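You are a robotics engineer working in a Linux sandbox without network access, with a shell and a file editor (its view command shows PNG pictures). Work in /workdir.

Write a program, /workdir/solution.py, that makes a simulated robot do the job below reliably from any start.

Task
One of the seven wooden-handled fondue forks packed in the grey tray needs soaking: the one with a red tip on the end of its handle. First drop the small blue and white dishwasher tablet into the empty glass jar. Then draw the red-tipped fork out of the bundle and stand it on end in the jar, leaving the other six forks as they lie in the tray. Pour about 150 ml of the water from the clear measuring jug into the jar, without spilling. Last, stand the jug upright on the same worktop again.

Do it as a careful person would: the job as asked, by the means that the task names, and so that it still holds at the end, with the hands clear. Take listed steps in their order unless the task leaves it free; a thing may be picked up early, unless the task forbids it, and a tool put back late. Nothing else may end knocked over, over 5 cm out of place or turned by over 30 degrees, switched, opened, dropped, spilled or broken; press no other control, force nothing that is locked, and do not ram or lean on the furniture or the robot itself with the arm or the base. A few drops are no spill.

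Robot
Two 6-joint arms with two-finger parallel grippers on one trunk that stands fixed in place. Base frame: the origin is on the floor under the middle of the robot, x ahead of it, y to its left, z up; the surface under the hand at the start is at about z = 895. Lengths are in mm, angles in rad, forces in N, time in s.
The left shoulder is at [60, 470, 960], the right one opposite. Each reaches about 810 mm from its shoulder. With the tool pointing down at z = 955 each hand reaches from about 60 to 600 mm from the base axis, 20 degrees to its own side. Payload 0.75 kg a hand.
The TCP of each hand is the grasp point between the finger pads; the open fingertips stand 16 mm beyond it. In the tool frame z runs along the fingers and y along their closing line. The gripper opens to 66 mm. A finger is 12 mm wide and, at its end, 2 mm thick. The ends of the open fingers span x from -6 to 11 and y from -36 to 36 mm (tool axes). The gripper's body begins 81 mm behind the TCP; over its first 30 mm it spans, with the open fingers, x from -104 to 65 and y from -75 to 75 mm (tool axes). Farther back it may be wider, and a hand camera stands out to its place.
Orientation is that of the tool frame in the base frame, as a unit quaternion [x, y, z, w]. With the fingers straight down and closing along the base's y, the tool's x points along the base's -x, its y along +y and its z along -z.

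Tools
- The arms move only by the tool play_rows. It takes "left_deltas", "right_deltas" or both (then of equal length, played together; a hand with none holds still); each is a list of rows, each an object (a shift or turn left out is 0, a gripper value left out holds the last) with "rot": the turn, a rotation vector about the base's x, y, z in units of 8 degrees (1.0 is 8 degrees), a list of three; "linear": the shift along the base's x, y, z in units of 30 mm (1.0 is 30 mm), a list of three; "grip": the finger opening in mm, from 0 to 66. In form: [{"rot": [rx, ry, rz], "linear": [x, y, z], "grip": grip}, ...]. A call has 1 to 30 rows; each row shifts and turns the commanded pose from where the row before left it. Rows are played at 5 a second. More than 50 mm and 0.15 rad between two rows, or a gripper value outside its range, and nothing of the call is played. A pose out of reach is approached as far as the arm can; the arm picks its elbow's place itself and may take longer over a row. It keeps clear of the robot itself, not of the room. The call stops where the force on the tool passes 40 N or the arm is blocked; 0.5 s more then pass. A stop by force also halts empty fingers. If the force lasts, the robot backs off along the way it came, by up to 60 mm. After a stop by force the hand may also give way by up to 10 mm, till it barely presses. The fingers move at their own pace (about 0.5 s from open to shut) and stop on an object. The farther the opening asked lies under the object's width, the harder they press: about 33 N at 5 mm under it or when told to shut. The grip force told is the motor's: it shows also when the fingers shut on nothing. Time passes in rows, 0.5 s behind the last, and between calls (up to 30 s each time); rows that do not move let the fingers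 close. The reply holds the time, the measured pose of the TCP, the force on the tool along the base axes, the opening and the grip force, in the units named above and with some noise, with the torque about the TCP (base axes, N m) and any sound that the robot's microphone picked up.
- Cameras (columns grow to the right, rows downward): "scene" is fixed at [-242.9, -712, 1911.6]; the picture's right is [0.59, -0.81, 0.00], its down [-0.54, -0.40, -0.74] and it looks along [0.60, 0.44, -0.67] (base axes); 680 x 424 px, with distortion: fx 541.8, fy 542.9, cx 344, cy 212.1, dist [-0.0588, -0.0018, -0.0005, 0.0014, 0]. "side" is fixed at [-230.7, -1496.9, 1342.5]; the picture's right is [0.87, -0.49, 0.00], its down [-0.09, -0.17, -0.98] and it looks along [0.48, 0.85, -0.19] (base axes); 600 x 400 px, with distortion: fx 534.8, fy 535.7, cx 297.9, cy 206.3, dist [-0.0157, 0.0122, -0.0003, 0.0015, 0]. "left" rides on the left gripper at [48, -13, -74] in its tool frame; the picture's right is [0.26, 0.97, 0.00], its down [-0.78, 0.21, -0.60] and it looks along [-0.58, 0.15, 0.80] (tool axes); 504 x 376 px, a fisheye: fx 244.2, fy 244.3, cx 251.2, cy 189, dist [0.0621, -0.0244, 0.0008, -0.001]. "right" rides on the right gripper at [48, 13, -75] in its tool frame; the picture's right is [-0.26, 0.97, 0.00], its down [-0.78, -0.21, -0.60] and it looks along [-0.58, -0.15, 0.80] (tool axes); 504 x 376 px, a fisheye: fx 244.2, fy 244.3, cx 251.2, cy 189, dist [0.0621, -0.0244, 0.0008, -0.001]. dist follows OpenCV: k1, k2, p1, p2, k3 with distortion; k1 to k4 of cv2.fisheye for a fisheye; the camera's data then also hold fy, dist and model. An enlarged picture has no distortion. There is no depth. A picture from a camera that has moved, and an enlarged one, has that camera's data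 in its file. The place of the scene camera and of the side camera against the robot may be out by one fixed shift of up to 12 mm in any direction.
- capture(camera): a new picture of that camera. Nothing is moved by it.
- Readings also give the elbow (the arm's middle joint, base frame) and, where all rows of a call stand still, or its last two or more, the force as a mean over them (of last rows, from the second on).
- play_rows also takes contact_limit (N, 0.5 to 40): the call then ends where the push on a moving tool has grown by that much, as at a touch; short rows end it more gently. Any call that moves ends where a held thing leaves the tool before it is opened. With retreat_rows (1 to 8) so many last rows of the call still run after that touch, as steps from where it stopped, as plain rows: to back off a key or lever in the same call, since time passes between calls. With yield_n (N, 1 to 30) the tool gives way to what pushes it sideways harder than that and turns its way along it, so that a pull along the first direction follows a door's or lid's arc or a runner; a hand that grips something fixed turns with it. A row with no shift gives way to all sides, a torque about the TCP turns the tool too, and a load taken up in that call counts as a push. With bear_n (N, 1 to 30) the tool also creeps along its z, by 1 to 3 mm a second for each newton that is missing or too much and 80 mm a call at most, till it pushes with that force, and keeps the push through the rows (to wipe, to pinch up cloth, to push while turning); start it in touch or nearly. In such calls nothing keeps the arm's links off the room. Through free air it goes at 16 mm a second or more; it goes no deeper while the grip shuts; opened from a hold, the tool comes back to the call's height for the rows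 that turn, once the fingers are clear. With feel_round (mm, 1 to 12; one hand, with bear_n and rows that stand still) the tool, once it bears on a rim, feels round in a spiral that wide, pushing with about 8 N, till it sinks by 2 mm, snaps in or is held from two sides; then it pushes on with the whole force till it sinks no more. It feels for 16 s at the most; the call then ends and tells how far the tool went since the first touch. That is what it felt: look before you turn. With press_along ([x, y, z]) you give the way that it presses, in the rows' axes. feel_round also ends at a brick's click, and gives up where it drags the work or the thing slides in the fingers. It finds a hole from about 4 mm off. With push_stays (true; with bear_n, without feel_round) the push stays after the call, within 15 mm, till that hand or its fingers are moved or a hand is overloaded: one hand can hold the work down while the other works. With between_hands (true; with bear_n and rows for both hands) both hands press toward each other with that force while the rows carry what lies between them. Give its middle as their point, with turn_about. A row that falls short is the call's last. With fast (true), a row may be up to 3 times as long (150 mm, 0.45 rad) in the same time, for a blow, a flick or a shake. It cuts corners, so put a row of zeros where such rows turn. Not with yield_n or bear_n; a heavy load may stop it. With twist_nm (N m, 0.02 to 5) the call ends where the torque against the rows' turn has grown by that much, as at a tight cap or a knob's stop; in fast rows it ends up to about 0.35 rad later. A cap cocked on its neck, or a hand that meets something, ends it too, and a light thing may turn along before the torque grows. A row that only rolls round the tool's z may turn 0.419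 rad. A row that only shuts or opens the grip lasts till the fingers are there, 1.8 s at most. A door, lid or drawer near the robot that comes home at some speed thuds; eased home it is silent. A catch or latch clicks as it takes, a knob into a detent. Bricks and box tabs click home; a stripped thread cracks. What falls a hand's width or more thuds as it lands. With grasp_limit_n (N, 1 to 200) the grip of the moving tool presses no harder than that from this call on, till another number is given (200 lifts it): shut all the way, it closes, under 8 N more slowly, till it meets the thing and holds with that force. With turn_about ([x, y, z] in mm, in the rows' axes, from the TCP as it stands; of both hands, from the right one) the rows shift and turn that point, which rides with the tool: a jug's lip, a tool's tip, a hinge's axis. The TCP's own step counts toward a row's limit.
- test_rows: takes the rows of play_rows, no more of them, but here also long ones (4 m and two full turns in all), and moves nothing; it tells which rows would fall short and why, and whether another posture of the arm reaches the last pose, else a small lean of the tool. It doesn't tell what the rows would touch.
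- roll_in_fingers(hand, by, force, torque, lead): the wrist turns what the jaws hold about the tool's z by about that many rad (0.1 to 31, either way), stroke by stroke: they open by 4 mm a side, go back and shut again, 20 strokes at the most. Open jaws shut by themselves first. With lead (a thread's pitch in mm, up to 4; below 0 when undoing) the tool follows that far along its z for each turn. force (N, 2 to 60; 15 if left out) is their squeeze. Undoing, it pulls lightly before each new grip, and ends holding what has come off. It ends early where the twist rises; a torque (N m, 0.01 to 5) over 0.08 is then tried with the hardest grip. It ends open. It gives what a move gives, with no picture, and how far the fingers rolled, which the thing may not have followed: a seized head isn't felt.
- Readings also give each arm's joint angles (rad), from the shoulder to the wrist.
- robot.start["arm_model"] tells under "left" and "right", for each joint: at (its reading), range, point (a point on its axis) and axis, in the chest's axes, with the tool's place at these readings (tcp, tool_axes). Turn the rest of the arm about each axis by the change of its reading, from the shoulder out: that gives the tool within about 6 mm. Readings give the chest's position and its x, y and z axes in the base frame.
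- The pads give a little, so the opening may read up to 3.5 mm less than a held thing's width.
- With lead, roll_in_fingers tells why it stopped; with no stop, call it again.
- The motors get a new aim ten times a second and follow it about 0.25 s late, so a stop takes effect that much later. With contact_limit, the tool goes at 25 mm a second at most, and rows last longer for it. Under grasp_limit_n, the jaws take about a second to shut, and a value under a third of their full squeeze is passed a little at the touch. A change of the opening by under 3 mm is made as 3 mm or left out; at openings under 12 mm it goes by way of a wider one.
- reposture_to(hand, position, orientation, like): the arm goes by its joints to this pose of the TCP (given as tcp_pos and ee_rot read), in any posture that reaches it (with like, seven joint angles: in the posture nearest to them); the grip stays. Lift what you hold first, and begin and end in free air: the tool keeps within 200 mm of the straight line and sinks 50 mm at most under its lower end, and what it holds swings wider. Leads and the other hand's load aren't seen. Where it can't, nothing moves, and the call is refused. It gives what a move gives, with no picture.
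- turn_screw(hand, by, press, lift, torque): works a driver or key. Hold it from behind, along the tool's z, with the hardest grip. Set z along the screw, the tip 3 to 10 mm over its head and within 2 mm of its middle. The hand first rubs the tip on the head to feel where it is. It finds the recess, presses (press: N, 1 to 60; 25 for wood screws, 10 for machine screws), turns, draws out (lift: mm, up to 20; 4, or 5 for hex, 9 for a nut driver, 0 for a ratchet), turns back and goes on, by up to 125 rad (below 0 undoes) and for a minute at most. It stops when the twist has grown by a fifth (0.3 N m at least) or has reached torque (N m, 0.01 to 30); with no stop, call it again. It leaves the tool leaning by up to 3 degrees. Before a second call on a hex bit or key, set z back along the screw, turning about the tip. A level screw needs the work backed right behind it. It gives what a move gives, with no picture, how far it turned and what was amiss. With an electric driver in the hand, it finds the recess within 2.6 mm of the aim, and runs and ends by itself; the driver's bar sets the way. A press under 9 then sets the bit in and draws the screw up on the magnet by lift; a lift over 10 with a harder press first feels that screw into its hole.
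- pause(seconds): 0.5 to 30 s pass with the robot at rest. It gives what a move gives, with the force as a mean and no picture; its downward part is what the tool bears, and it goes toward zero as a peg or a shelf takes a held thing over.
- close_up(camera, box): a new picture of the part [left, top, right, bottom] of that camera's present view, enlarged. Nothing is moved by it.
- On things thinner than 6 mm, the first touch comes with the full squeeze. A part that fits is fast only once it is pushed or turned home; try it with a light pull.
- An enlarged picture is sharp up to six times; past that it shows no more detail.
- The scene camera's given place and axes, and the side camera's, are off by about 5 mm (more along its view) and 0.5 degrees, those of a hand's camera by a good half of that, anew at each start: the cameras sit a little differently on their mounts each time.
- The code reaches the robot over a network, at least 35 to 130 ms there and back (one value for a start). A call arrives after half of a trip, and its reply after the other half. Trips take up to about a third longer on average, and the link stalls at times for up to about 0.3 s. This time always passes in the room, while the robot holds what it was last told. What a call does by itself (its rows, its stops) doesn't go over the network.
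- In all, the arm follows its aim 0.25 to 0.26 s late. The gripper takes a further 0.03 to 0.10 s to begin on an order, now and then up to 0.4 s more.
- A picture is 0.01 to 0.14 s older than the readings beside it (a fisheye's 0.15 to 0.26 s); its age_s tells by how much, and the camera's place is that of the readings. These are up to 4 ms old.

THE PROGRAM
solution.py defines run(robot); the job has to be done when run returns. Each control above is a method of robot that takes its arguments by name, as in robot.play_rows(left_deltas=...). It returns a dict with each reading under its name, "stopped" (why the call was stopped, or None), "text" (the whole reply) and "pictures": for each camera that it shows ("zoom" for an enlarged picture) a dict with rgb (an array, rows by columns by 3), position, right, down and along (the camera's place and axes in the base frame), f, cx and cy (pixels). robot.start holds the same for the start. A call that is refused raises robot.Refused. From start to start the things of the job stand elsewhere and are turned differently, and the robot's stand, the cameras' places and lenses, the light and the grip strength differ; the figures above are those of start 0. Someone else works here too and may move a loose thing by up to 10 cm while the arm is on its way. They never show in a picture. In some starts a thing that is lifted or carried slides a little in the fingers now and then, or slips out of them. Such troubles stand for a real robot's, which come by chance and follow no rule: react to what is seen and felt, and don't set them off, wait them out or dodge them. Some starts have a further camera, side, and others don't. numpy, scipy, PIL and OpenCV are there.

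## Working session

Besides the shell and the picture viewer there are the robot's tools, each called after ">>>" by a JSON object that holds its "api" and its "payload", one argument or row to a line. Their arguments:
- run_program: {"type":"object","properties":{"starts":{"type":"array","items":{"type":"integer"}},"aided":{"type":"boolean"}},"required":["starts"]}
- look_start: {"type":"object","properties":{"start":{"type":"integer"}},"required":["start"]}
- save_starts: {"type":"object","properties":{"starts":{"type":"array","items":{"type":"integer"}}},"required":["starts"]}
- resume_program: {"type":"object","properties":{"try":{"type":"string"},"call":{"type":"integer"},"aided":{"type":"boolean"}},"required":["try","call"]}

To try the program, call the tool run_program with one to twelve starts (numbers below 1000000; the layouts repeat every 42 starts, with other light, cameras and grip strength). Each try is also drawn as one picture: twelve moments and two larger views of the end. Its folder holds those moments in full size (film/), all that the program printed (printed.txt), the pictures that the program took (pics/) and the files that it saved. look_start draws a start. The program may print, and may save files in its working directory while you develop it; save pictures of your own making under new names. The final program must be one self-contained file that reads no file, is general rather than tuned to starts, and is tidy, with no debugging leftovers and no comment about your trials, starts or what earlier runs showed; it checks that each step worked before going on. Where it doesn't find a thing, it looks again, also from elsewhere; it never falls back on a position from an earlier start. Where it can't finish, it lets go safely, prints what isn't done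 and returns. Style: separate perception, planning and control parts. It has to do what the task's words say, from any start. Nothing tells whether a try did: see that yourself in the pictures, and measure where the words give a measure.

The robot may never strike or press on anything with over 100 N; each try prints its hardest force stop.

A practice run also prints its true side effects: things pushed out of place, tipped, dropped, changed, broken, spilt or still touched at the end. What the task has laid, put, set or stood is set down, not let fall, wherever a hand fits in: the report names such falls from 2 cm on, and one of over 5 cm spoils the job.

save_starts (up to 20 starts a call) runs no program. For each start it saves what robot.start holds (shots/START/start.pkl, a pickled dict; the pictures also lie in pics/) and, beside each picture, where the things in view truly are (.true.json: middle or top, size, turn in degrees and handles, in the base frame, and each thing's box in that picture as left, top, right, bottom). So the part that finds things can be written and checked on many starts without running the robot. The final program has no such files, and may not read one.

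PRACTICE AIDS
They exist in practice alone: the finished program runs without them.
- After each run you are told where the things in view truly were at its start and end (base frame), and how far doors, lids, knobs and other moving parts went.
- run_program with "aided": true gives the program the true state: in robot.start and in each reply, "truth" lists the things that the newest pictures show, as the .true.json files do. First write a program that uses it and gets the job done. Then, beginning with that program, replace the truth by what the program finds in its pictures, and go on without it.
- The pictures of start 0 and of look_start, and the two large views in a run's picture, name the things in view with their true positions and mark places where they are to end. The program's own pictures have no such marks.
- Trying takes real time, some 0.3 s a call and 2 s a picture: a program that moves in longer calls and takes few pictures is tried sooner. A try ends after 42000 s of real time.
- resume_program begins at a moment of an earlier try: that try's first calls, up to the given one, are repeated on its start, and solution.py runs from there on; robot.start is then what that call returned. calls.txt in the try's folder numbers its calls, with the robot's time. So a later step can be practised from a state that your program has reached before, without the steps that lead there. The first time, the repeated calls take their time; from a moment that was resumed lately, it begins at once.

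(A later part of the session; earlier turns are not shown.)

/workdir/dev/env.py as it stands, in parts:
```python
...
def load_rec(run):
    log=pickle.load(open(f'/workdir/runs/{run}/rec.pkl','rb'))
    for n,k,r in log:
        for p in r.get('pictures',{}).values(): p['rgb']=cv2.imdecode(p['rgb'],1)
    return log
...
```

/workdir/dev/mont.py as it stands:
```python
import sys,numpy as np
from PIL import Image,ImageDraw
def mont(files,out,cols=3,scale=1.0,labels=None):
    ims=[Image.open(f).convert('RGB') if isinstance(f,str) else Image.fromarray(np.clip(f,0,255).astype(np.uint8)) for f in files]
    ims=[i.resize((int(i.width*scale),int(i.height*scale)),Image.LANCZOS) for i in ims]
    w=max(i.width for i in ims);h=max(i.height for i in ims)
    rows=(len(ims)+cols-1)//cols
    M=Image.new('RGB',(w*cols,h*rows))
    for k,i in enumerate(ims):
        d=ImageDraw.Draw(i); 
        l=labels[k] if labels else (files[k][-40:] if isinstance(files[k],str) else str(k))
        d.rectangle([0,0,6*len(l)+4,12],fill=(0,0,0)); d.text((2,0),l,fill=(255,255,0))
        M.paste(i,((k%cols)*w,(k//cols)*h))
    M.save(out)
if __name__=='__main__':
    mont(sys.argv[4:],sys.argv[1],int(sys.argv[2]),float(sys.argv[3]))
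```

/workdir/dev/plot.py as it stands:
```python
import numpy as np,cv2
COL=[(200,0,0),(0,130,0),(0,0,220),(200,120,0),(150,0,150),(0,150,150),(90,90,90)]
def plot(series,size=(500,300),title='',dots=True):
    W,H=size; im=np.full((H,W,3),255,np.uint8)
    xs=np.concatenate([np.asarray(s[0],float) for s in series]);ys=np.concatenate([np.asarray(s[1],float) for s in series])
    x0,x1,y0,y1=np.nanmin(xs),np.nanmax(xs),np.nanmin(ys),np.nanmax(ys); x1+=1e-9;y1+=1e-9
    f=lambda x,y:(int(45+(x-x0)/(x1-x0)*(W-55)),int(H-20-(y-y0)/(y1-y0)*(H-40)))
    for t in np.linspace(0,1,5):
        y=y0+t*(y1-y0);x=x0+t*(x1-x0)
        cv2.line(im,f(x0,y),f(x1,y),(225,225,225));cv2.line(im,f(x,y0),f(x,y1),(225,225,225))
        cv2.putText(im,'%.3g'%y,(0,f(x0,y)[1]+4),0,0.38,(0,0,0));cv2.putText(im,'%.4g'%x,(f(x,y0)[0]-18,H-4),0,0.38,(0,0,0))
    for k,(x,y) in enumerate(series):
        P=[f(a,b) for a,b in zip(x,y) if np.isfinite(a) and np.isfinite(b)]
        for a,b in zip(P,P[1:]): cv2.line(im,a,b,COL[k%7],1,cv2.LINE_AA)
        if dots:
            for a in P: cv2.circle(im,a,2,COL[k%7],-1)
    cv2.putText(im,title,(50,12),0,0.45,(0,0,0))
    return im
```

```bash
cd /workdir; cat parts/m_arm.py parts/n_eyes.py parts/p_job.py
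```

```text
# ======================================================================================
# Control: one arm
# ======================================================================================


class Trouble(Exception):
    """A step that did not work."""


class Blocked(Trouble):
    """A move that the robot cut short."""


class Arm:
    """Moves one arm along true joint angles, making up for its offsets and its joints' friction."""

    PLAY = np.array([0.3, 1.2, 0.7, 0.3, 0.5, 0.3]) * DEG  # how far a command turns back before the joint follows
    TURN_AS_MM = 150.0

    def __init__(self, robot, side):
        self.robot, self.side = robot, side
        start = robot.start
        self.nominal = Kinematics(start["arm_model"][side], np.array(start["chest position"], float))
        self.kinematics = copy.copy(self.nominal)
        self.note(start)
        self.command = self.read.copy()
        self.mount = inverse(self.read) @ Camera(start["pictures"][side]).T
        self.offsets = np.zeros(6)  # true joint angles less their readings
        self.way = np.zeros(6)  # the direction in which each joint last moved

    def note(self, reply):
        side = self.side
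        self.read = pose(Rotation.from_quat(reply[side + "_ee_rot"]).as_matrix(), reply[side + "_tcp_pos"])
        q = self.kinematics.from_reading(reply[side + "_joint angles"])
        self.q_read = q + self.joint_step(q, difference(self.read, self.nominal.forward(q)))
        self.opening = reply[side + "_grip_width"]
        self.force = np.array(reply.get(side + "_mean force", reply[side + "_force"]), float)

    def adopt(self, calibration):
        self.offsets, shift, self.mount = calibration.parts()
        self.kinematics.shoulder = self.nominal.shoulder + shift

    @property
    def q(self):
        return self.q_read + self.offsets

    @property
    def pose(self):
        return self.kinematics.forward(self.q)

    def joint_step(self, q, six):
        elbow, wrist, T, axes = self.kinematics.chain(q)
        pivots = np.array([self.kinematics.shoulder] * 2 + [elbow] + [wrist] * 3)
        J = np.r_[np.cross(axes, T[:3, 3] - pivots).T, self.TURN_AS_MM * axes.T]
        return np.linalg.solve(J.T @ J + 15.0 ** 2 * np.eye(6), J.T @ np.r_[six[:3], self.TURN_AS_MM * six[3:]])

    def _play(self, rows, **options):
        reply = self.robot.play_rows(**{self.side + "_deltas": rows}, **options)
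        self.note(reply)
        return reply

    def _timed(self, path, speed, turn_speed):
        """The path as runs of at most 28 rows, each of which starts and ends gently."""
        path = np.concatenate([np.linspace(a, b, int(np.abs(b - a).max() / 0.02) + 2)[:-1]
                               for a, b in zip(path, path[1:])] + [path[-1:]])
        T = self.kinematics.forward(path)
        shift = np.linalg.norm(np.diff(T[:, :3, 3], axis=0), axis=1)
        turn = np.linalg.norm(np.diff(T[:, :3, :3], axis=0), axis=(1, 2)) / np.sqrt(2)
        turn = np.maximum(turn, 0.7 * np.abs(np.diff(path, axis=0)).max(1))
        clock = np.r_[0, np.cumsum(5 * np.maximum(shift / speed, turn / turn_speed) + 1e-9)]
        count = int(np.ceil(clock[-1] / 24))
        runs = []
        for begin, end in zip(np.linspace(0, clock[-1], count + 1), np.linspace(0, clock[-1], count + 1)[1:]):
            rows = int(np.ceil(end - begin)) + (3 if end - begin > 1 else 0)
            pace = np.minimum(np.minimum(np.arange(rows) + 1, rows - np.arange(rows)), 4)
            ticks = begin + (end - begin) * np.cumsum(pace) / pace.sum()
            runs.append(np.column_stack([np.interp(ticks, clock, joint) for joint in path.T]))
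        return runs

    def follow(self, path, speed=180.0, turn_speed=0.55, grip=None, rest=1, play=1.0, **options):
        """Go through true joint angles from where the arm stands."""
        for run in self._timed(np.vstack([self.q, path]), speed, turn_speed):
            lead = self.joint_step(self.q_read, difference(self.command, self.read))
            turning_point, rows = self.q, []
            for q in run:
                change = q - turning_point
                moved = np.abs(change) > 0.06 * DEG
                way = np.where(moved, np.sign(change), self.way)
                lead = lead + (way - self.way) * self.PLAY * play / 2
                self.way, turning_point = way, np.where(moved, q, turning_point)
                aim = self.nominal.forward(q - self.offsets + lead)
                step = difference(aim, self.command)
                step /= max(np.linalg.norm(step[:3]) / 49, np.linalg.norm(step[3:]) / 0.148, 1)
                self.command = nudged(self.command, step)
                rows.append({"linear": (step[:3] / 30).tolist(), "rot": (step[3:] / (8 * DEG)).tolist()})
            if grip is not None:
                rows[0]["grip"], grip = float(grip), None
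            reply = self._play(rows + [{}] * rest, **options)
            if reply["stopped"]:
                self.command, self.way = self.read.copy(), np.zeros(6)
                raise Blocked(f"the {self.side} arm was stopped: {reply['stopped']}")

    def joints_along(self, poses):
        """Joint angles for poses that follow one another, in the posture that the arm has."""
        return self.kinematics.track(np.array(poses), self.q)

    def straight(self, T, speed=60.0, turn_speed=0.4, **options):
        step = difference(T, self.pose)
        count = int(max(np.linalg.norm(step[:3]) / 10, np.linalg.norm(step[3:]) / 0.05)) + 1
        path = self.joints_along([between(self.pose, T, t) for t in np.linspace(0, 1, count + 1)[1:]])
        if self.kinematics.slack(path).min() < 0:
            raise Trouble(f"the {self.side} arm cannot reach that far")
        self.follow(path, speed, turn_speed, **options)

    def settle(self, T, within=1.5, tries=6):
        """Creep up on a pose; within is in mm, for all directions or along each axis of the tool."""
        for _ in range(tries):
            error = difference(T, self.pose)
            if np.linalg.norm(error[:3] @ T[:3, :3] / within) < 1 and np.linalg.norm(error[3:]) < np.max(within) * 0.6 * DEG:
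                return True
            self.straight(T, play=0.7)
        return False

    def grip(self, opening, force=200.0):
        self._play([{"grip": float(opening)}, {}], grasp_limit_n=float(force))
        return self.opening

    def wait(self, seconds):
        self.note(self.robot.pause(seconds=seconds))


# ======================================================================================
# Control: taking pictures
# ======================================================================================


class Eyes:
    """Takes pictures and works out where each was truly taken from."""

    # x, y, z, yaw, lean and opening of the left hand; the right hand mirrors them
    SURVEY = [(320, 330, 1160, -0.3, 0.25, 66), (400, 330, 1170, -0.3, 0.6, 66),
              (330, 80, 1160, -0.35, 0.45, 66), (390, 140, 1140, -1.3, 0.25, 30)]
    PARK = (170, 700, 1170, 1.0, 0.1)

    def __init__(self, robot, arms):
        self.robot, self.arms = robot, arms
        self.scene = Camera(robot.start["pictures"]["scene"])
        self.worktop = None
        self.gains = {}

    @staticmethod
    def posture(arm, x, y, z, yaw, lean):
        side = 1 if arm.side == "left" else -1
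        return arm.kinematics.solve(pose(tool_facing(side * yaw, lean), [x, side * y, z]))

    def _enlarged(self, name, camera, low, high):
        """An enlarged part of a camera's view, with that camera's true pose."""
        box = [int(v) for v in (*np.maximum(low, 0), *np.minimum(high, camera.size))]
        zoom = Camera(self.robot.close_up(camera=name, box=box)["pictures"]["zoom"])
        zoom.T = camera.T @ inverse(camera.told) @ zoom.told
        zoom.rgb *= self.gains.get(name, 1)
        return zoom

    def _around(self, name, camera, centre, radius):
        pixel = camera.project(centre)
        if not camera.sees(pixel):
            return []
        shape = np.ones(2) if camera.fisheye else camera.size / camera.size[1]
        half = np.minimum(shape * camera.focal * radius / np.linalg.norm(centre - camera.position), camera.size / 2)
        low = np.clip(pixel - half, 0, camera.size - 2 * half)
        return [self._enlarged(name, camera, low, low + 2 * half)]

    def from_above(self, centre, radius):
        """A list of the scene camera's enlarged picture of a place; empty if it is out of view."""
        return self._around("scene", self.scene, centre, radius)

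    def whole_worktop(self):
        """Enlarged pictures of the scene camera that together cover the worktop within reach."""
        cells = np.stack(np.meshgrid(np.arange(240, 760, 20), np.arange(-500, 420, 20)), -1).reshape(-1, 2)
        pixels = self.scene.project(on_top(cells))
        pixels = pixels[self.scene.sees(pixels)]
        first, span, tile = pixels.min(0), np.ptp(pixels, axis=0), self.scene.size / 2.6
        count = np.ceil(span / (tile - 12)).astype(int)
        zooms = []
        for index in np.ndindex(*count):
            low = np.clip(first + span * (np.array(index) + 0.5) / count - tile / 2, 0, self.scene.size - tile)
            if np.all((pixels > low + 8) & (pixels < low + tile - 8), 1).sum() > 12:
                zooms.append(self._enlarged("scene", self.scene, low, low + tile))
        return zooms

    def _shot(self, arm):
        shot = self.robot.capture(camera=arm.side)["pictures"][arm.side]
        camera = Camera(shot)
        camera.T = arm.pose @ arm.mount
        camera.rgb *= self.gains.get(arm.side, 1)
        return shot, camera

    def _balance(self, name, cameras):
        self.gains[name] = white_balance([TopView(camera) for camera in cameras])
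        for camera in cameras:
            camera.rgb *= self.gains[name]

    def from_hand(self, arm, centre=None, radius=None):
        """A list of the hand's picture and, for a given place, an enlarged one; trims the arm's calibration."""
        arm.wait(0.5)
        camera = self._shot(arm)[1]
        if self.worktop.locate(camera, (12, 3), 3):
            error = difference(camera.T @ inverse(arm.mount), arm.pose)
            arm.offsets = arm.offsets + arm.joint_step(arm.q, error)
        return [camera] + ([] if centre is None else self._around(arm.side, camera, centre, radius))

    def survey(self):
        """Look over the worktop from above and with both hands, and calibrate on it; returns the pictures."""
        calibrations = [Calibration(arm.nominal, arm.q, arm.mount) for arm in self.arms]
        for arm in self.arms:
            arm.follow([self.posture(arm, *self.PARK)], grip=66)
        zooms = self.whole_worktop()
        self._balance("scene", zooms)
        self.worktop = Worktop([TopView(zoom) for zoom in zooms])
        taken = []
        for arm, calibration in zip(self.arms, calibrations):
            shots = []
            for *place, opening in self.SURVEY:
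                arm.follow([self.posture(arm, *place)], grip=opening, rest=3)
                shot, camera = self._shot(arm)
                shots.append((shot, arm.opening))
                sighting = self.worktop.locate(camera, (70, 6, 3), 30)
                if sighting:
                    calibration.add(arm.q_read, *sighting, camera)
                taken.append((calibration, arm.q_read, camera))
            calibration.seat = fit_mount(arm.mount, shots)
            self._balance(arm.side, [camera for owner, _, camera in taken if owner is calibration])
            arm.follow([self.posture(arm, *self.PARK)], grip=66)
            if len(calibration.sightings) < 2:
                raise Trouble(f"the {arm.side} hand's camera could not be calibrated on the worktop")
        self.scene.T = calibrate_together(self.scene.T, calibrations)
        for arm, calibration in zip(self.arms, calibrations):
            arm.adopt(calibration)
        for zoom in zooms:
            zoom.T = self.scene.T @ inverse(self.scene.told) @ zoom.told
        self.worktop = Worktop([TopView(zoom) for zoom in zooms])
        for calibration, q, camera in taken:
            camera.T = calibration.camera_pose(q)
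            self.worktop.locate(camera, (4,), 2)
        for _, _, camera in taken:
            self.worktop.add(TopView(camera), 0.3)
        return zooms + [camera for _, _, camera in taken]


# ======================================================================================
# Control: the job, step by step
# ======================================================================================


def need(value, trouble):
    if value is None:
        raise Trouble(trouble)
    return value


def apart(A, B):
    return np.linalg.norm(A[:3, 3] - B[:3, 3])


class Job:
    def __init__(self, robot):
        self.arms = [Arm(robot, side) for side in ("right", "left")]
        self.eyes = Eyes(robot, self.arms)
        self.scene = None
        self.tablet_in_jar = None

    # ---- moving and looking

    def travel(self, arm, goal, opening, held=NO_BALLS, grip=None):
        """Go to joint angles or a pose by a free way."""
        q = goal if goal.ndim == 1 else arm.kinematics.solve(goal)
        path = None if np.isnan(q).any() else self.scene.space(arm, opening, held).joint_route(arm.q, q)
        arm.follow(need(path, f"the {arm.side} arm finds no free way"), grip=grip)

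    def park(self, arm):
        q = Eyes.posture(arm, *Eyes.PARK)
        if np.abs(q - arm.q).max() > 0.1:
            self.travel(arm, q, 66)

    def look(self, arm, centre, radius):
        return self.eyes.from_hand(arm, centre, radius) + self.eyes.from_above(centre, radius + 90)

    def look_for_jar(self, arm):
        """Find the jar anew; tells how far it is from where it was thought to be."""
        scene, last = self.scene, self.scene.jar
        cameras = self.look(arm, apply(last, 70 * Z), 100)
        scene.jar = need(refind_vessel(jar_outline, last, scene.jug, cameras), "the jar is not to be seen")
        return apart(scene.jar, last)

    def find_things(self):
        cameras = self.eyes.survey()
        views = [TopView(camera) for camera in cameras]
        jar, jug = find_vessels(cameras, views)
        self.scene = Scene(self.arms, *covered_cells(views, Room.CELL), need(find_tablet(cameras), "no tablet is to be seen"),
                           need(find_fork(cameras), "no red-tipped fork is to be seen"), need(jar, "no jar and jug are to be seen"), jug)
        print("found", [T[:3, 3].round(1).tolist() for T in (self.scene.tablet, self.scene.fork, jar, jug)], round(yaw_of(jug) / DEG))  #DBG

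    # ---- the tablet

    def take_tablet(self):
        scene = self.scene
        for _ in range(4):
            arm, grasp, width = need(plan_tablet(scene), "the tablet is out of reach")
            self.park(scene.other(arm))
            G = scene.tablet @ grasp
            self.travel(arm, shifted(G, 90 * Z), width + 16, grip=width + 16)
            arm.straight(backed(G, 60))
            last = scene.tablet
            scene.tablet = need(find_tablet(self.eyes.from_hand(arm, last[:3, 3], 50)), "the tablet is not to be seen")
            turn = wrap(2 * (yaw_of(scene.tablet) - yaw_of(last))) / 2
            print("   tablet", arm.side, width, (scene.tablet - last)[:2, 3].round(1), round(turn / DEG, 1))  #DBG
            if apart(scene.tablet, last) < 12 and abs(turn) < 0.25:
                break
            arm.straight(shifted(G, 90 * Z))
        G = standing(*scene.tablet[:2, 3], yaw_of(last) + turn) @ grasp
        arm.straight(backed(G, 22))
        arm.settle(backed(G, 22), 2)
        arm.straight(G, speed=30)
        arm.settle(G, 1.5, 3)
        print("   at", difference(arm.pose, G)[:3].round(1), arm.force)  #DBG
        opening = arm.grip(0, 15)
        print("   opening", opening)  #DBG
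        arm.straight(shifted(G, 90 * Z))
        if not width - 6 < arm.opening < width + 4:
            raise Trouble("the tablet is not in the fingers")
        return arm

    def drop_tablet(self):
        scene = self.scene
        arm = self.take_tablet()
        width = arm.opening
        for _ in range(4):
            R = need(plan_drop(scene, arm), "the jar is out of reach")
            self.travel(arm, drop_poses(scene.jar, R)[0], width, balls([PAD], 22))
            if self.look_for_jar(arm) < 12:
                break
        over, inside = drop_poses(scene.jar, R)
        arm.settle(shifted(inside, 30 * Z), 3)
        arm.straight(inside, speed=40)
        arm.settle(inside, 3, 2)
        arm.grip(width + 9)
        arm.straight(over)
        self.look_in_jar(arm)

    def look_in_jar(self, arm):
        jar = self.scene.jar
        tablet = find_tablet(self.look(arm, jar[:3, 3], 60), JAR_FLOOR, jar[:3, 3], JAR_BORE - 5)
        self.tablet_in_jar = inverse(jar) @ need(tablet, "the tablet is not to be seen in the jar")
        print("   in jar", self.tablet_in_jar[:2, 3].round(1), round(yaw_of(self.tablet_in_jar) / DEG))  #DBG

    # ---- the fork

    def footholds(self):
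        scene = self.scene
        pourers = find_pourers(scene)
        plan = plan_pour(scene, pourers, 1.0)
        if plan is None:
            restaged = copy.copy(scene)
            restaged.jug = (plan_restaging(scene, pourers) or [scene.jug])[-1]
            plan = plan_pour(restaged, pourers, 0.0)
        return footholds(plan[2] if plan else 0.0, self.tablet_in_jar)

    def take_fork(self, holds):
        scene = self.scene
        for _ in range(4):
            arm, grasp = need(plan_fork(scene, holds), "the fork is out of reach")
            self.park(scene.other(arm))
            view = fork_poses(scene.fork, grasp)[0]
            self.travel(arm, shifted(view, 30 * Z), FORK_OPENING, grip=FORK_OPENING)
            arm.straight(view)
            last = scene.fork
            scene.fork = need(find_fork(self.eyes.from_hand(arm, apply(last, 40 * Z), 60)), "the red tip is not to be seen")
            print("   fork", arm.side, round(np.arccos(grasp[2, 2]) / DEG), difference(scene.fork, last).round(2))  #DBG
            if apart(scene.fork, last) < 12:
                break
        _, over, G = fork_poses(scene.fork, grasp)
        arm.straight(over, speed=40)
        arm.settle(over, np.array([3, 1, 3]))
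        self.eyes.from_hand(arm, apply(last, 40 * Z), 40)  #DBG
        arm.straight(G, speed=20)
        arm.settle(G, np.array([3, 1.2, 2]), 3)
        print("   at", (difference(arm.pose, G)[:3] @ G[:3, :3]).round(1), arm.force)  #DBG
        opening = arm.grip(0)
        print("   opening", opening)  #DBG
        arm.straight(shifted(G, 30 * Z), speed=30)
        arm.straight(shifted(G, 110 * Z))
        if not 4 < arm.opening < 13:
            raise Trouble("the fork is not in the fingers")
        return arm, grasp

    def stand_fork(self):
        scene = self.scene
        holds = self.footholds()
        arm, grasp = self.take_fork(holds)
        self.eyes.from_hand(arm, apply(arm.pose @ inverse(grasp), 200 * Z), 80)  #DBG
        for _ in range(4):
            score, poses = plan_standing(scene, arm, grasp, holds)
            if not np.isfinite(score):
                raise Trouble("the fork cannot be brought over the jar")
            self.travel(arm, poses[0], 10, placed(inverse(grasp), FORK_BALLS))
            last = scene.jar
            if self.look_for_jar(arm) < 12:
                break
        entry, mouth, middle, down, clear = [shifted(T, (scene.jar - last)[:3, 3]) for T in poses]
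        arm.settle(entry, 2.5)
        arm.straight(mouth, speed=40)
        arm.straight(middle, speed=40)
        arm.settle(middle, 3, 2)
        arm.straight(shifted(down, 8 * Z), speed=30)
        arm.settle(down, 2, 4)
        print("   down", difference(arm.pose, down)[:3].round(1), "prongs", (apply(arm.pose @ inverse(grasp), FORK_LENGTH * Z) - scene.jar[:3, 3]).round(1))  #DBG
        self.look(arm, apply(scene.jar, 60 * Z), 90)  #DBG
        arm.grip(FORK_OPENING)
        arm.grip(44)
        arm.straight(clear, speed=40)
        scene.fork_in_jar = inverse(scene.jar) @ down @ inverse(grasp)
        self.look(arm, apply(scene.jar, 120 * Z), 130)  #DBG
        self.park(arm)
```

```bash
cd /workdir; cat dev/rec.py dev/env.py exp/e7.py dev/pics.py dev/calls.py dev/t_plan.py; ls runs
```

```text
import pickle as _pickle, gc as _gc, builtins as _b
class _Rec:
    def __init__(s,robot,resume=None):
        s.r=robot; s.Refused=robot.Refused; s.old=[]
        if resume:
            s.old=_pickle.load(open('/workdir/runs/%s/rec.pkl'%resume[0],'rb'))[:resume[1]+1]
            s.log=[s.old.pop(0)]; s.start=s._full(s.log[0][2])
        else:
            s.start=robot.start; s.log=[('start',{},s._strip(robot.start))]
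        s.replay=bool(resume)
    def _strip(s,r):
        r=dict(r)
        if 'pictures' in r: r['pictures']={k:dict(p,rgb=cv2.imencode('.png',p['rgb'])[1]) for k,p in r['pictures'].items()}
        return r
    def _full(s,r):
        r=dict(r)
        if 'pictures' in r: r['pictures']={k:dict(p,rgb=cv2.imdecode(p['rgb'],1)) for k,p in r['pictures'].items()}
        return r
    def _fix(s):
        for a in [o for o in _gc.get_objects() if isinstance(o,Arm)]:
            h=a.side; rd=lambda r:pose(Rotation.from_quat(r[h+'_ee_rot']).as_matrix(),r[h+'_tcp_pos']); C=rd(s.start)
            for n,k,r in s.log[1:]:
                for row in k.get(h+'_deltas',[]):
                    C=nudged(C,np.r_[30*np.array(row.get('linear',[0,0,0])),8*DEG*np.array(row.get('rot',[0,0,0]))])
                if h+'_deltas' in k and r['stopped']: C=rd(r)
            a.command=C
    def __getattr__(s,n):
        def f(**k):
            if s.old:
                e=s.old.pop(0); assert e[0]==n,('replay differs at',len(s.log),e[0],n); s.log.append(e); r=s._full(e[2])
                if not s.old: s._fix(); print('--- live from call',len(s.log))
            else:
                r=getattr(s.r,n)(**k); s.log.append((n,k,s._strip(r)))
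            s.last=r; return r
        return f
_run=run
def run(robot):
    r=_Rec(robot,globals().get('RESUME'))
    try: _run(r)
    finally: _pickle.dump(r.log,open('rec.pkl','wb'))
import sys,glob,pickle,json,os
import numpy as np
np.set_printoptions(suppress=True,linewidth=160,precision=2)
sys.path.insert(0,'/workdir/dev')
for _f in sorted(glob.glob('/workdir/parts/*.py')): exec(compile(open(_f).read(),_f,'exec'))
from mont import mont
from plot import plot
def start_of(s): return pickle.load(open(f'/workdir/shots/{s}/start.pkl','rb'))
_st=start_of(0)
KIN={h:Kinematics(_st['arm_model'][h],np.array(_st['chest position'],float)) for h in('left','right')}
def load_rec(run):
    log=pickle.load(open(f'/workdir/runs/{run}/rec.pkl','rb'))
    for n,k,r in log:
        for p in r.get('pictures',{}).values(): p['rgb']=cv2.imdecode(p['rgb'],1)
    return log
def cam_of(d):
    c=Camera.__new__(Camera); c.__dict__.update(d); return c
def views(run): return [cam_of(d) for d in pickle.load(open(f'/workdir/runs/{run}/views.pkl','rb'))]
SURVEYS=[42,85,129,176,227,273,317,361,409,459]
def layout(s):
    th={}
    for k in (s%42,s%42+42,s%42+84):
      for f in glob.glob(f'/workdir/shots/{k}/pics/*.true.json'):
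        for t in json.load(open(f))['things']:
            if t['name']=='right worktop' or 'centre' in t: th.setdefault(t['name'],[]).append(t)
    L={}; g=lambda n:th[n][0]
    t=g('dishwasher tablet'); L['tablet']=np.r_[t['centre'][:2],t['yaw']*DEG]
    L['jar']=np.array(g('empty jar')['centre'][:2])
    t=g('measuring jug'); L['jug']=np.r_[np.array(t['centre'][:2])+23.5*heading(t['yaw']*DEG)[:2],t['yaw']*DEG]
    L['fork']=np.array(g('fondue fork')['centre'][:2]); L['tray']=L['fork']-[0,3]
    w=g('right worktop')['top']; L['x0']=w[0]-200; L['dy']=w[1]+250
    return L
class Replay:
    """Plays a recorded try back to the code, offline."""
    class Refused(Exception): pass
    class End(BaseException): pass
    def __init__(s,run): s.log=load_rec(run); s.start=s.log[0][2]; s.i=0
    def __getattr__(s,n):
        def f(**k):
            s.i+=1
            if s.i>=len(s.log): raise Replay.End()
            e=s.log[s.i]; assert e[0]==n,(s.i,e[0],n); s.last=e[2]; return e[2]
        return f
class FakeArm:
    def __init__(s,h):
        s.side=h; s.kinematics=KIN[h]; s.mount=inverse(pose(Rotation.from_quat(_st[h+'_ee_rot']).as_matrix(),_st[h+'_tcp_pos']))@Camera(_st['pictures'][h]).T
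        s.q=Eyes.posture(s,*Eyes.PARK)
def fake_scene(s):
    L=layout(s); front,cov=pickle.load(open('/workdir/runs/018_start459/room.pkl','rb')); c=map_cells(10); R=layout(459)
    cov=cov&~((c[...,0]<front+330)&(c[...,1]<R['dy']+320))&(np.linalg.norm(c-R['jug'][:2]-[30,-10],axis=-1)>85)
    cov=ndimage.shift(cov,[round((L['x0']-280)/10),round((L['dy']+100)/10)],order=0,mode='nearest')
    cov|=(np.abs(c-L['tray'])<[83,128]).all(-1)
    way=np.array([0,-np.cos(7*DEG),-np.sin(7*DEG)])
    return Scene([FakeArm('right'),FakeArm('left')],L['x0'],cov,standing(*L['tablet']+[0,0,np.pi/2]),pose(tool_axes(way,Z),np.r_[L['fork'],917]-123*way),standing(*L['jar']),standing(*L['jug']))


def run(robot):
    job=Job(robot)
    try:
        job.find_things(); print('[%d]'%len(robot.log))
        job.drop_tablet(); print('[%d]'%len(robot.log))
        job.stand_fork(); print('[%d]'%len(robot.log))
    except Trouble as e: print('TROUBLE',e,len(robot.log),robot.last.get('text'))
exec(open('/workdir/dev/env.py').read())
# usage: pics.py run first last [scale] [cols] [kinds]
run=sys.argv[1]; log=load_rec(run); a,b=int(sys.argv[2]),int(sys.argv[3]); ims=[];lab=[]
for i,(n,k,r) in enumerate(log):
    if a<=i<=b and (len(sys.argv)<7 or any(w in n+k.get('camera','') for w in sys.argv[6].split(','))):
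        for name,p in r.get('pictures',{}).items(): ims.append(cv2.resize(p['rgb'],None,fx=504/p['rgb'].shape[1],fy=504/p['rgb'].shape[1],interpolation=cv2.INTER_AREA)); lab.append('%d %s'%(i,k.get('camera')))
mont(ims,'out/m.png',int(sys.argv[5]) if len(sys.argv)>5 else 4,float(sys.argv[4]) if len(sys.argv)>4 else 0.7,lab)
exec(open('/workdir/dev/env.py').read())
log=load_rec(sys.argv[1]); a,b=int(sys.argv[2]),int(sys.argv[3])
for i,(n,k,r) in enumerate(log):
    if a<=i<=b:
        h=[x for x in('left','right') if x+'_deltas' in k]
        if h:
            h=h[0]; d=30*np.sum([row.get('linear',[0,0,0]) for row in k[h+'_deltas']],0)
            print(i,'%.1f'%r['time'],h[0],len(k[h+'_deltas']),'cmd',d.round(1),'tcp',r[h+'_tcp_pos'],'F',r[h+'_force'],'g',r[h+'_grip_width'],r[h+'_grip_force'],r['stopped'] or '',[l for l in r['text'].split('\n') if 'sound' in l.lower() or 'hear' in l.lower()] or '')
        else: print(i,n,k.get('camera',''))
exec(open('/workdir/dev/env.py').read())
import time
def gn(g): return ('H' if g[2,3]<110 else 'R%d/'%round(np.arctan2(g[1,3],g[0,3])/DEG))+'az%d p%d'%(round(np.arctan2(g[1,2],g[0,2])/DEG),round(np.arcsin(-g[2,2])/DEG))
for s in (map(int,sys.argv[1:]) if sys.argv[1:] else range(42)):
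    sc=fake_scene(s); t=time.time(); out='%2d jar %s jug %s %4.0f|'%(s,sc.jar[:2,3],sc.jug[:2,3].round(),yaw_of(sc.jug)/DEG)
    pourers=find_pourers(sc)
    for k in range(3):
        p=plan_pour(sc,pourers,1.0)
        if p: break
        r=plan_restaging(sc,pourers)
        if r is None: out+=' NORESTAGE'; break
        out+=' %s %s %.1f-> %s %d |'%(r[0].side[0],gn(r[1]),taking_merits(sc,r[0],np.array([sc.jug,r[3]]),r[1][None],30).min(),r[3][:2,3].round(),round(yaw_of(r[3])/DEG)); sc.jug=r[3]
    d=0 if p is None else p[2]
    out+=' pour '+('NONE' if p is None else '%s %s dir%d %.1f %.1f'%(p[0].side[0],gn(p[1]),round(d/DEG),taking_merits(sc,p[0],sc.jug[None],p[1][None],30)[0,0],pouring_merits(sc,*p[:2]).max()))
    holds=footholds(d); sc=fake_scene(s)
    p=plan_fork(sc,holds); out+=' | fork '+('NONE' if p is None else '%s b%d %.1f'%(p[0].side[0],round(np.arccos(p[1][2,2])/DEG),plan_standing(sc,*p,holds)[0]))
    print(out,'%.0fs'%(time.time()-t))
004_start3
005_start3
006_start3
007_start5
008_start5
009_start13
010_start13
011_start5
012_start2
012_start4
013_start5
014_start5
015_start5
016_start5
017_start5
018_start129
018_start176
018_start227
018_start273
018_start317
018_start361
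018_start409
018_start42
018_start459
018_start85
019_start42
020_start500
020_start501
```

```bash
cd /workdir; cat exp/e5.py exp/e6.py exp/e3h.py; cat runs/017_start5/printed.txt | head -40; python3 - <<'E'
exec(open('/workdir/dev/env.py').read())
for run in ('016_start5','017_start5'):
    log=load_rec(run)
    print(run,[(i,n[:4],k.get('camera')) for i,(n,k,r) in enumerate(log) if 'pictures' in r and r['pictures'] and i>0])
E
python3 - <<'E'
import json
print(json.dumps(json.load(open('/workdir/shots/5/pics/000_scene.true.json')))[:3000])
E
```

```text
def run(robot):
    arms=[Arm(robot,h) for h in('right','left')]
    eyes=Eyes(robot,arms); cams=eyes.survey()
    print([len(a.calibration.sightings) for a in arms],len(cams))
    _pickle.dump([c.__dict__ for c in cams],open('views.pkl','wb'))


def run(robot):
    arms=[Arm(robot,h) for h in('right','left')]
    eyes=Eyes(robot,arms); cams=eyes.survey()
    a,b=arms; out=[]
    a.follow([a.kinematics.solve(pose(tool_facing(1.1,0.5),[260,-300,1150]))])
    a.follow([a.kinematics.solve(pose(tool_facing(1.45,1.0),[300,-160,1150]))],grip=66)
    for yaw,lean,p,op in((0,0,[330,130,1130],66),(-1.5,0,[330,130,1130],66),(-1.5,0,[330,130,1130],20),(1.5,0,[330,130,1130],20),(0.2,1.2,[430,130,1200],20),(0.2,0.3,[200,330,1130],20)):
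        b.follow([b.kinematics.solve(pose(tool_facing(yaw,lean),p))],grip=op,rest=3)
        c=eyes._shot(a)[1]
        out.append((c.__dict__,b.q,b.kinematics.shoulder,b.opening,[z.__dict__ for z in eyes._around('right',c,apply(b.pose,[-10,0,-85]),140)],[z.__dict__ for z in eyes.from_above(b.kinematics.chain(b.q)[1]*0.6+0.4*b.kinematics.chain(b.q)[0],330)]))
    _pickle.dump(out,open('hand.pkl','wb'))
RESUME=('016_start5',61)
def tj(robot,label):
    th=things(robot); t=th['measuring jug']; print(label,'[%d]'%(len(robot.log)-1),{k:v for k,v in t.items() if k not in('name','size','foot_top_z')})
    yaw=t['yaw']*DEG
    return t
def jugpose(t):
    yaw=t['yaw']*DEG; R=rotation(yaw*Z)@rotation(t['tilt']*DEG*Y)
    return pose(R,np.array(t['centre'])-R@[-23.5,0,70])
def run(robot):
    arms,S,W,zooms,hand,park=survey(robot)
    a=arms['right']; b=arms['left']; jar=np.array([440,-12,895.])
    qpath(b,pose(tool_facing(-1.2,55*DEG),[420,250,1100]))
    qpath(b,pose(tool_facing(-1.7,55*DEG),[462,150,1000])); b.settle(pose(tool_facing(-1.7,55*DEG),[462,150,1000]),3,2)
    J=jugpose(tj(robot,'start'))
    g=pose(tool_facing(80*DEG,75*DEG),[-87,0,92]); g=shifted(g,6*g[:3,2]); G=J@g
    pre=shifted(G,-55*G[:3,2])
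    qpath(a,shifted(pre,[0,0,80]),30); a.straight(pre); a.settle(pre,3,2); a.straight(G); a.settle(G,2,3)
    print('grip',a.grip(0))
    a.straight(shifted(G,[0,0,60]),speed=40); a.straight(shifted(G,[0,0,100]),speed=60)
    Jt=jugpose(tj(robot,'up')); held=inverse(a.pose)@Jt; print(np.round(difference(inverse(held),g)*[1,1,1,57,57,57],1))
    lip=np.array([48,0,140.]); yaw=15*DEG
    def goal(tilt,back,up):
        R=rotation(yaw*Z)@rotation(tilt*DEG*Y); return pose(R,jar+(125+up)*Z-back*heading(yaw)-R@lip)@inverse(held)
    a.straight(pose(a.pose[:3,:3],[330,-200,1100]),speed=100)
    a.straight(pose(goal(0,70,90)[:3,:3],[260,-110,1090]),speed=100)
    a.straight(goal(0,75,80),speed=100)
    def shots():
        robot.capture(camera='left'); zoom_at(robot,S,jar+80*Z,4)
    shots(); print('READY',len(robot.log)-1)
    for tilt,back,up in((20,55,70),(40,30,55),(52,16,36)):
        G=goal(tilt,back,up); a.straight(G,speed=40,turn_speed=0.2); a.settle(G,3,2)
        robot.capture(camera='left'); a.wait(2); Jt=jugpose(tj(robot,'tilt %d'%tilt)); held=inverse(a.pose)@Jt; shots()
    def look(): robot.close_up(camera='left',box=[130,40,330,280])
    def sweep(keys,ts,rest=1):
        keys=np.array(keys,float); tt=np.linspace(keys[0,0],keys[-1,0],12); o=np.argsort(keys[:,0])
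        a.follow(a.joints_along([goal(t,np.interp(t,keys[o,0],keys[o,1]),np.interp(t,keys[o,0],keys[o,2])) for t in tt]),speed=200,turn_speed=ts,rest=rest)
        print('t',robot.last['time'])
    def lipat(): print('    lip',np.round(apply(jugpose(tj(robot,'')),lip)-jar-125*Z))
right mount [ 0.11 -0.6   0.69 -0.37  0.2   0.04]
left mount [-2.27  0.96  1.48  0.34  0.   -0.05]
scene [-9.57  4.42  3.53  0.13  0.04  0.41]
left [ 0.5  -0.61  0.65 -1.07  0.38 -2.25 -0.24  0.02 -0.01  0.01  0.21 -0.18] rms 0.23
right [-0.19 -0.05 -0.19  0.49  0.86  4.61  0.16  0.07  0.01  0.23  0.27 -0.42] rms 0.26
start [28] {'centre': [593.0, -184.0, 965.0], 'yaw': -9.0, 'tilt': 0, 'handles': [[531.0, -174.0, 973.0]]}
grip 8.6
up [38] {'centre': [592.0, -185.0, 1062.0], 'yaw': -10.0, 'tilt': 5, 'handles': [[532.0, -174.0, 1076.0]]}
[-1.6 -0.7 -0.8  0.1 -4.8  1. ]
READY 43
tilt 20 [47] {'centre': [299.0, -51.0, 1046.0], 'yaw': 15.0, 'tilt': 20, 'handles': [[246.0, -65.0, 1076.0]]}
tilt 40 [53] {'centre': [315.0, -45.0, 1069.0], 'yaw': 14.0, 'tilt': 40, 'handles': [[274.0, -56.0, 1116.0]]}
tilt 52 [59] {'centre': [330.0, -42.0, 1070.0], 'yaw': 15.0, 'tilt': 52, 'handles': [[299.0, -51.0, 1124.0]]}
--- live from call 62
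 [64] {'centre': [339.0, -40.0, 1076.0], 'yaw': 14.0, 'tilt': 62, 'handles': [[318.0, -46.0, 1135.0]]}
    lip [-8. -5. 26.]
t None
t 136.8
 [70] {'centre': [355.0, -33.0, 1100.0], 'yaw': 17.0, 'tilt': 81, 'handles': [[354.0, -34.0, 1162.0]]}
    lip [-8.  2. 20.]
t 142.4
016_start5 [(3, 'clos', 'scene'), (4, 'clos', 'scene'), (5, 'clos', 'scene'), (6, 'clos', 'scene'), (8, 'capt', 'right'), (10, 'capt', 'right'), (12, 'capt', 'right'), (14, 'capt', 'right'), (17, 'capt', 'left'), (19, 'capt', 'left'), (21, 'capt', 'left'), (23, 'capt', 'left'), (28, 'capt', 'scene'), (38, 'capt', 'scene'), (42, 'capt', 'left'), (43, 'clos', 'scene'), (45, 'capt', 'left'), (47, 'capt', 'scene'), (48, 'capt', 'left'), (49, 'clos', 'scene'), (51, 'capt', 'left'), (53, 'capt', 'scene'), (54, 'capt', 'left'), (55, 'clos', 'scene'), (57, 'capt', 'left'), (59, 'capt', 'scene'), (60, 'capt', 'left'), (61, 'clos', 'scene'), (63, 'capt', 'left'), (65, 'capt', 'scene'), (66, 'capt', 'left'), (67, 'clos', 'scene'), (69, 'capt', 'left'), (71, 'capt', 'scene'), (72, 'capt', 'left'), (73, 'clos', 'scene'), (75, 'capt', 'left'), (77, 'capt', 'scene'), (78, 'capt', 'left'), (79, 'clos', 'scene'), (81, 'capt', 'left'), (83, 'capt', 'scene'), (84, 'capt', 'left'), (85, 'clos', 'scene'), (87, 'capt', 'left'), (89, 'capt', 'scene'), (90, 'capt', 'left'), (91, 'clos', 'scene'), (93, 'capt', 'left'), (95, 'capt', 'scene'), (96, 'capt', 'left'), (97, 'clos', 'scene'), (99, 'capt', 'left'), (101, 'capt', 'scene'), (102, 'capt', 'left'), (103, 'clos', 'scene'), (105, 'capt', 'left'), (107, 'capt', 'scene'), (108, 'capt', 'left'), (109, 'clos', 'scene'), (111, 'capt', 'left'), (113, 'capt', 'scene'), (114, 'capt', 'left'), (115, 'clos', 'scene'), (119, 'capt', 'left'), (120, 'clos', 'scene'), (121, 'capt', 'scene')]
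017_start5 [(3, 'clos', 'scene'), (4, 'clos', 'scene'), (5, 'clos', 'scene'), (6, 'clos', 'scene'), (8, 'capt', 'right'), (10, 'capt', 'right'), (12, 'capt', 'right'), (14, 'capt', 'right'), (17, 'capt', 'left'), (19, 'capt', 'left'), (21, 'capt', 'left'), (23, 'capt', 'left'), (28, 'capt', 'scene'), (38, 'capt', 'scene'), (42, 'capt', 'left'), (43, 'clos', 'scene'), (45, 'capt', 'left'), (47, 'capt', 'scene'), (48, 'capt', 'left'), (49, 'clos', 'scene'), (51, 'capt', 'left'), (53, 'capt', 'scene'), (54, 'capt', 'left'), (55, 'clos', 'scene'), (57, 'capt', 'left'), (59, 'capt', 'scene'), (60, 'capt', 'left'), (61, 'clos', 'scene'), (63, 'clos', 'left'), (64, 'capt', 'scene'), (66, 'clos', 'left'), (67, 'clos', 'left'), (69, 'clos', 'left'), (70, 'capt', 'scene'), (72, 'clos', 'left'), (74, 'clos', 'left'), (76, 'clos', 'left')]
{"time_s": 0.0, "things": [{"name": "dishwasher tablet", "centre": [302.0, 8.0, 902.0], "size": [26.0, 36.0, 14.0], "yaw": -87.0, "tilt": 0, "foot_top_z": [895.0, 909.0], "box": [248, 249, 266, 266]}, {"name": "empty jar", "centre": [440.0, -12.0, 957.0], "size": [88.0, 88.0, 125.0], "yaw": -103.0, "tilt": 0, "foot_top_z": [895.0, 1020.0], "box": [277, 183, 314, 239]}, {"name": "fondue fork", "centre": [370.0, -265.0, 916.0], "size": [246.0, 10.0, 10.0], "yaw": -90.0, "tilt": 7, "foot_top_z": [896.0, 935.0], "box": [320, 261, 399, 318]}, {"name": "empty jar", "top": [440.0, -12.0, 901.0], "size": [61.0, 61.0], "yaw": -103.0}, {"name": "measuring jug", "centre": [593.0, -184.0, 965.0], "size": [143.0, 96.0, 140.0], "yaw": -9.0, "tilt": 0, "foot_top_z": [895.0, 1035.0], "handles": [[531.0, -174.0, 973.0]], "box": [368, 165, 415, 226]}, {"name": "right worktop", "top": [480.0, -250.0, 895.0], "size": [1000.0, 360.0], "yaw": -90.0}, {"name": "fondue fork",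 "centre": [349.0, -265.0, 916.0], "size": [246.0, 10.0, 10.0], "yaw": -90.0, "tilt": 7, "foot_top_z": [896.0, 935.0], "box": [314, 267, 395, 326]}, {"name": "fondue fork", "centre": [391.0, -265.0, 916.0], "size": [246.0, 10.0, 10.0], "yaw": -90.0, "tilt": 7, "foot_top_z": [896.0, 935.0], "box": [325, 255, 403, 311]}, {"name": "thermometer button", "centre": [366.0, -582.0, 917.0], "handles": [[366.0, -582.0, 921.0]], "moves": "slides", "axis": [0.0, 0.0, -1.0], "now": -0.0, "shut_open": [0.0, 5.0], "box": [479, 365, 487, 372]}, {"name": "probe thermometer", "centre": [402.0, -681.0, 904.0], "size": [34.0, 250.0, 18.0], "yaw": -160.0, "tilt": 0, "foot_top_z": [895.0, 913.0], "box": [471, 360, 590, 400]}, {"name": "fork tray", "centre": [370.0, -268.0, 910.0], "size": [160.0, 250.0, 30.0], "yaw": 0.0, "tilt": 0, "foot_top_z": [895.0, 925.0], "box": [303, 243, 410, 345]}, {"name": "fondue fork", "centre": [307.0, -265.0, 916.0], "size": [246.0, 10.0, 10.0], "yaw": -90.0, "tilt": 7, "foot_top_z": [896.0, 935.0], "box": [304, 280, 386, 340]}, {"name": "fondue fork", "centre": [328.0, -265.0, 916.0], "size": [246.0, 10.0, 10.0], "yaw": -90.0, "tilt": 7, "foot_top_z": [896.0, 935.0], "box": [309, 273, 390, 333]}, {"name": "fondue fork", "centre": [412.0, -265.0, 916.0], "size": [246.0, 10.0, 10.0], "yaw": -90.0, "tilt": 7, "foot_top_z": [896.0, 935.0], "box": [331, 249, 410, 305]}, {"name": "fondue fork", "centre": [433.0, -265.0, 916.0], "size": [246.0, 10.0, 10.0], "yaw": -90.0, "tilt": 7, "foot_top_z": [896.0, 935.0], "box": [336, 243, 399, 288]}, {"name": "kettle switch", "centre": [603.0, -438.0, 933.0], "handles": [[599.0, -440.0, 937.0]], "moves": "turns", "axis": [0.5, -0.87, 0.0], "pivot": [637.0, -418.0, 933.0], "now": 0.0, "shut_open": [0.0, 14.0]}]}
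```

```bash
cd /workdir; python3 dev/pics.py 017_start5 42 80 0.62 5
```

```text
(no output)
```

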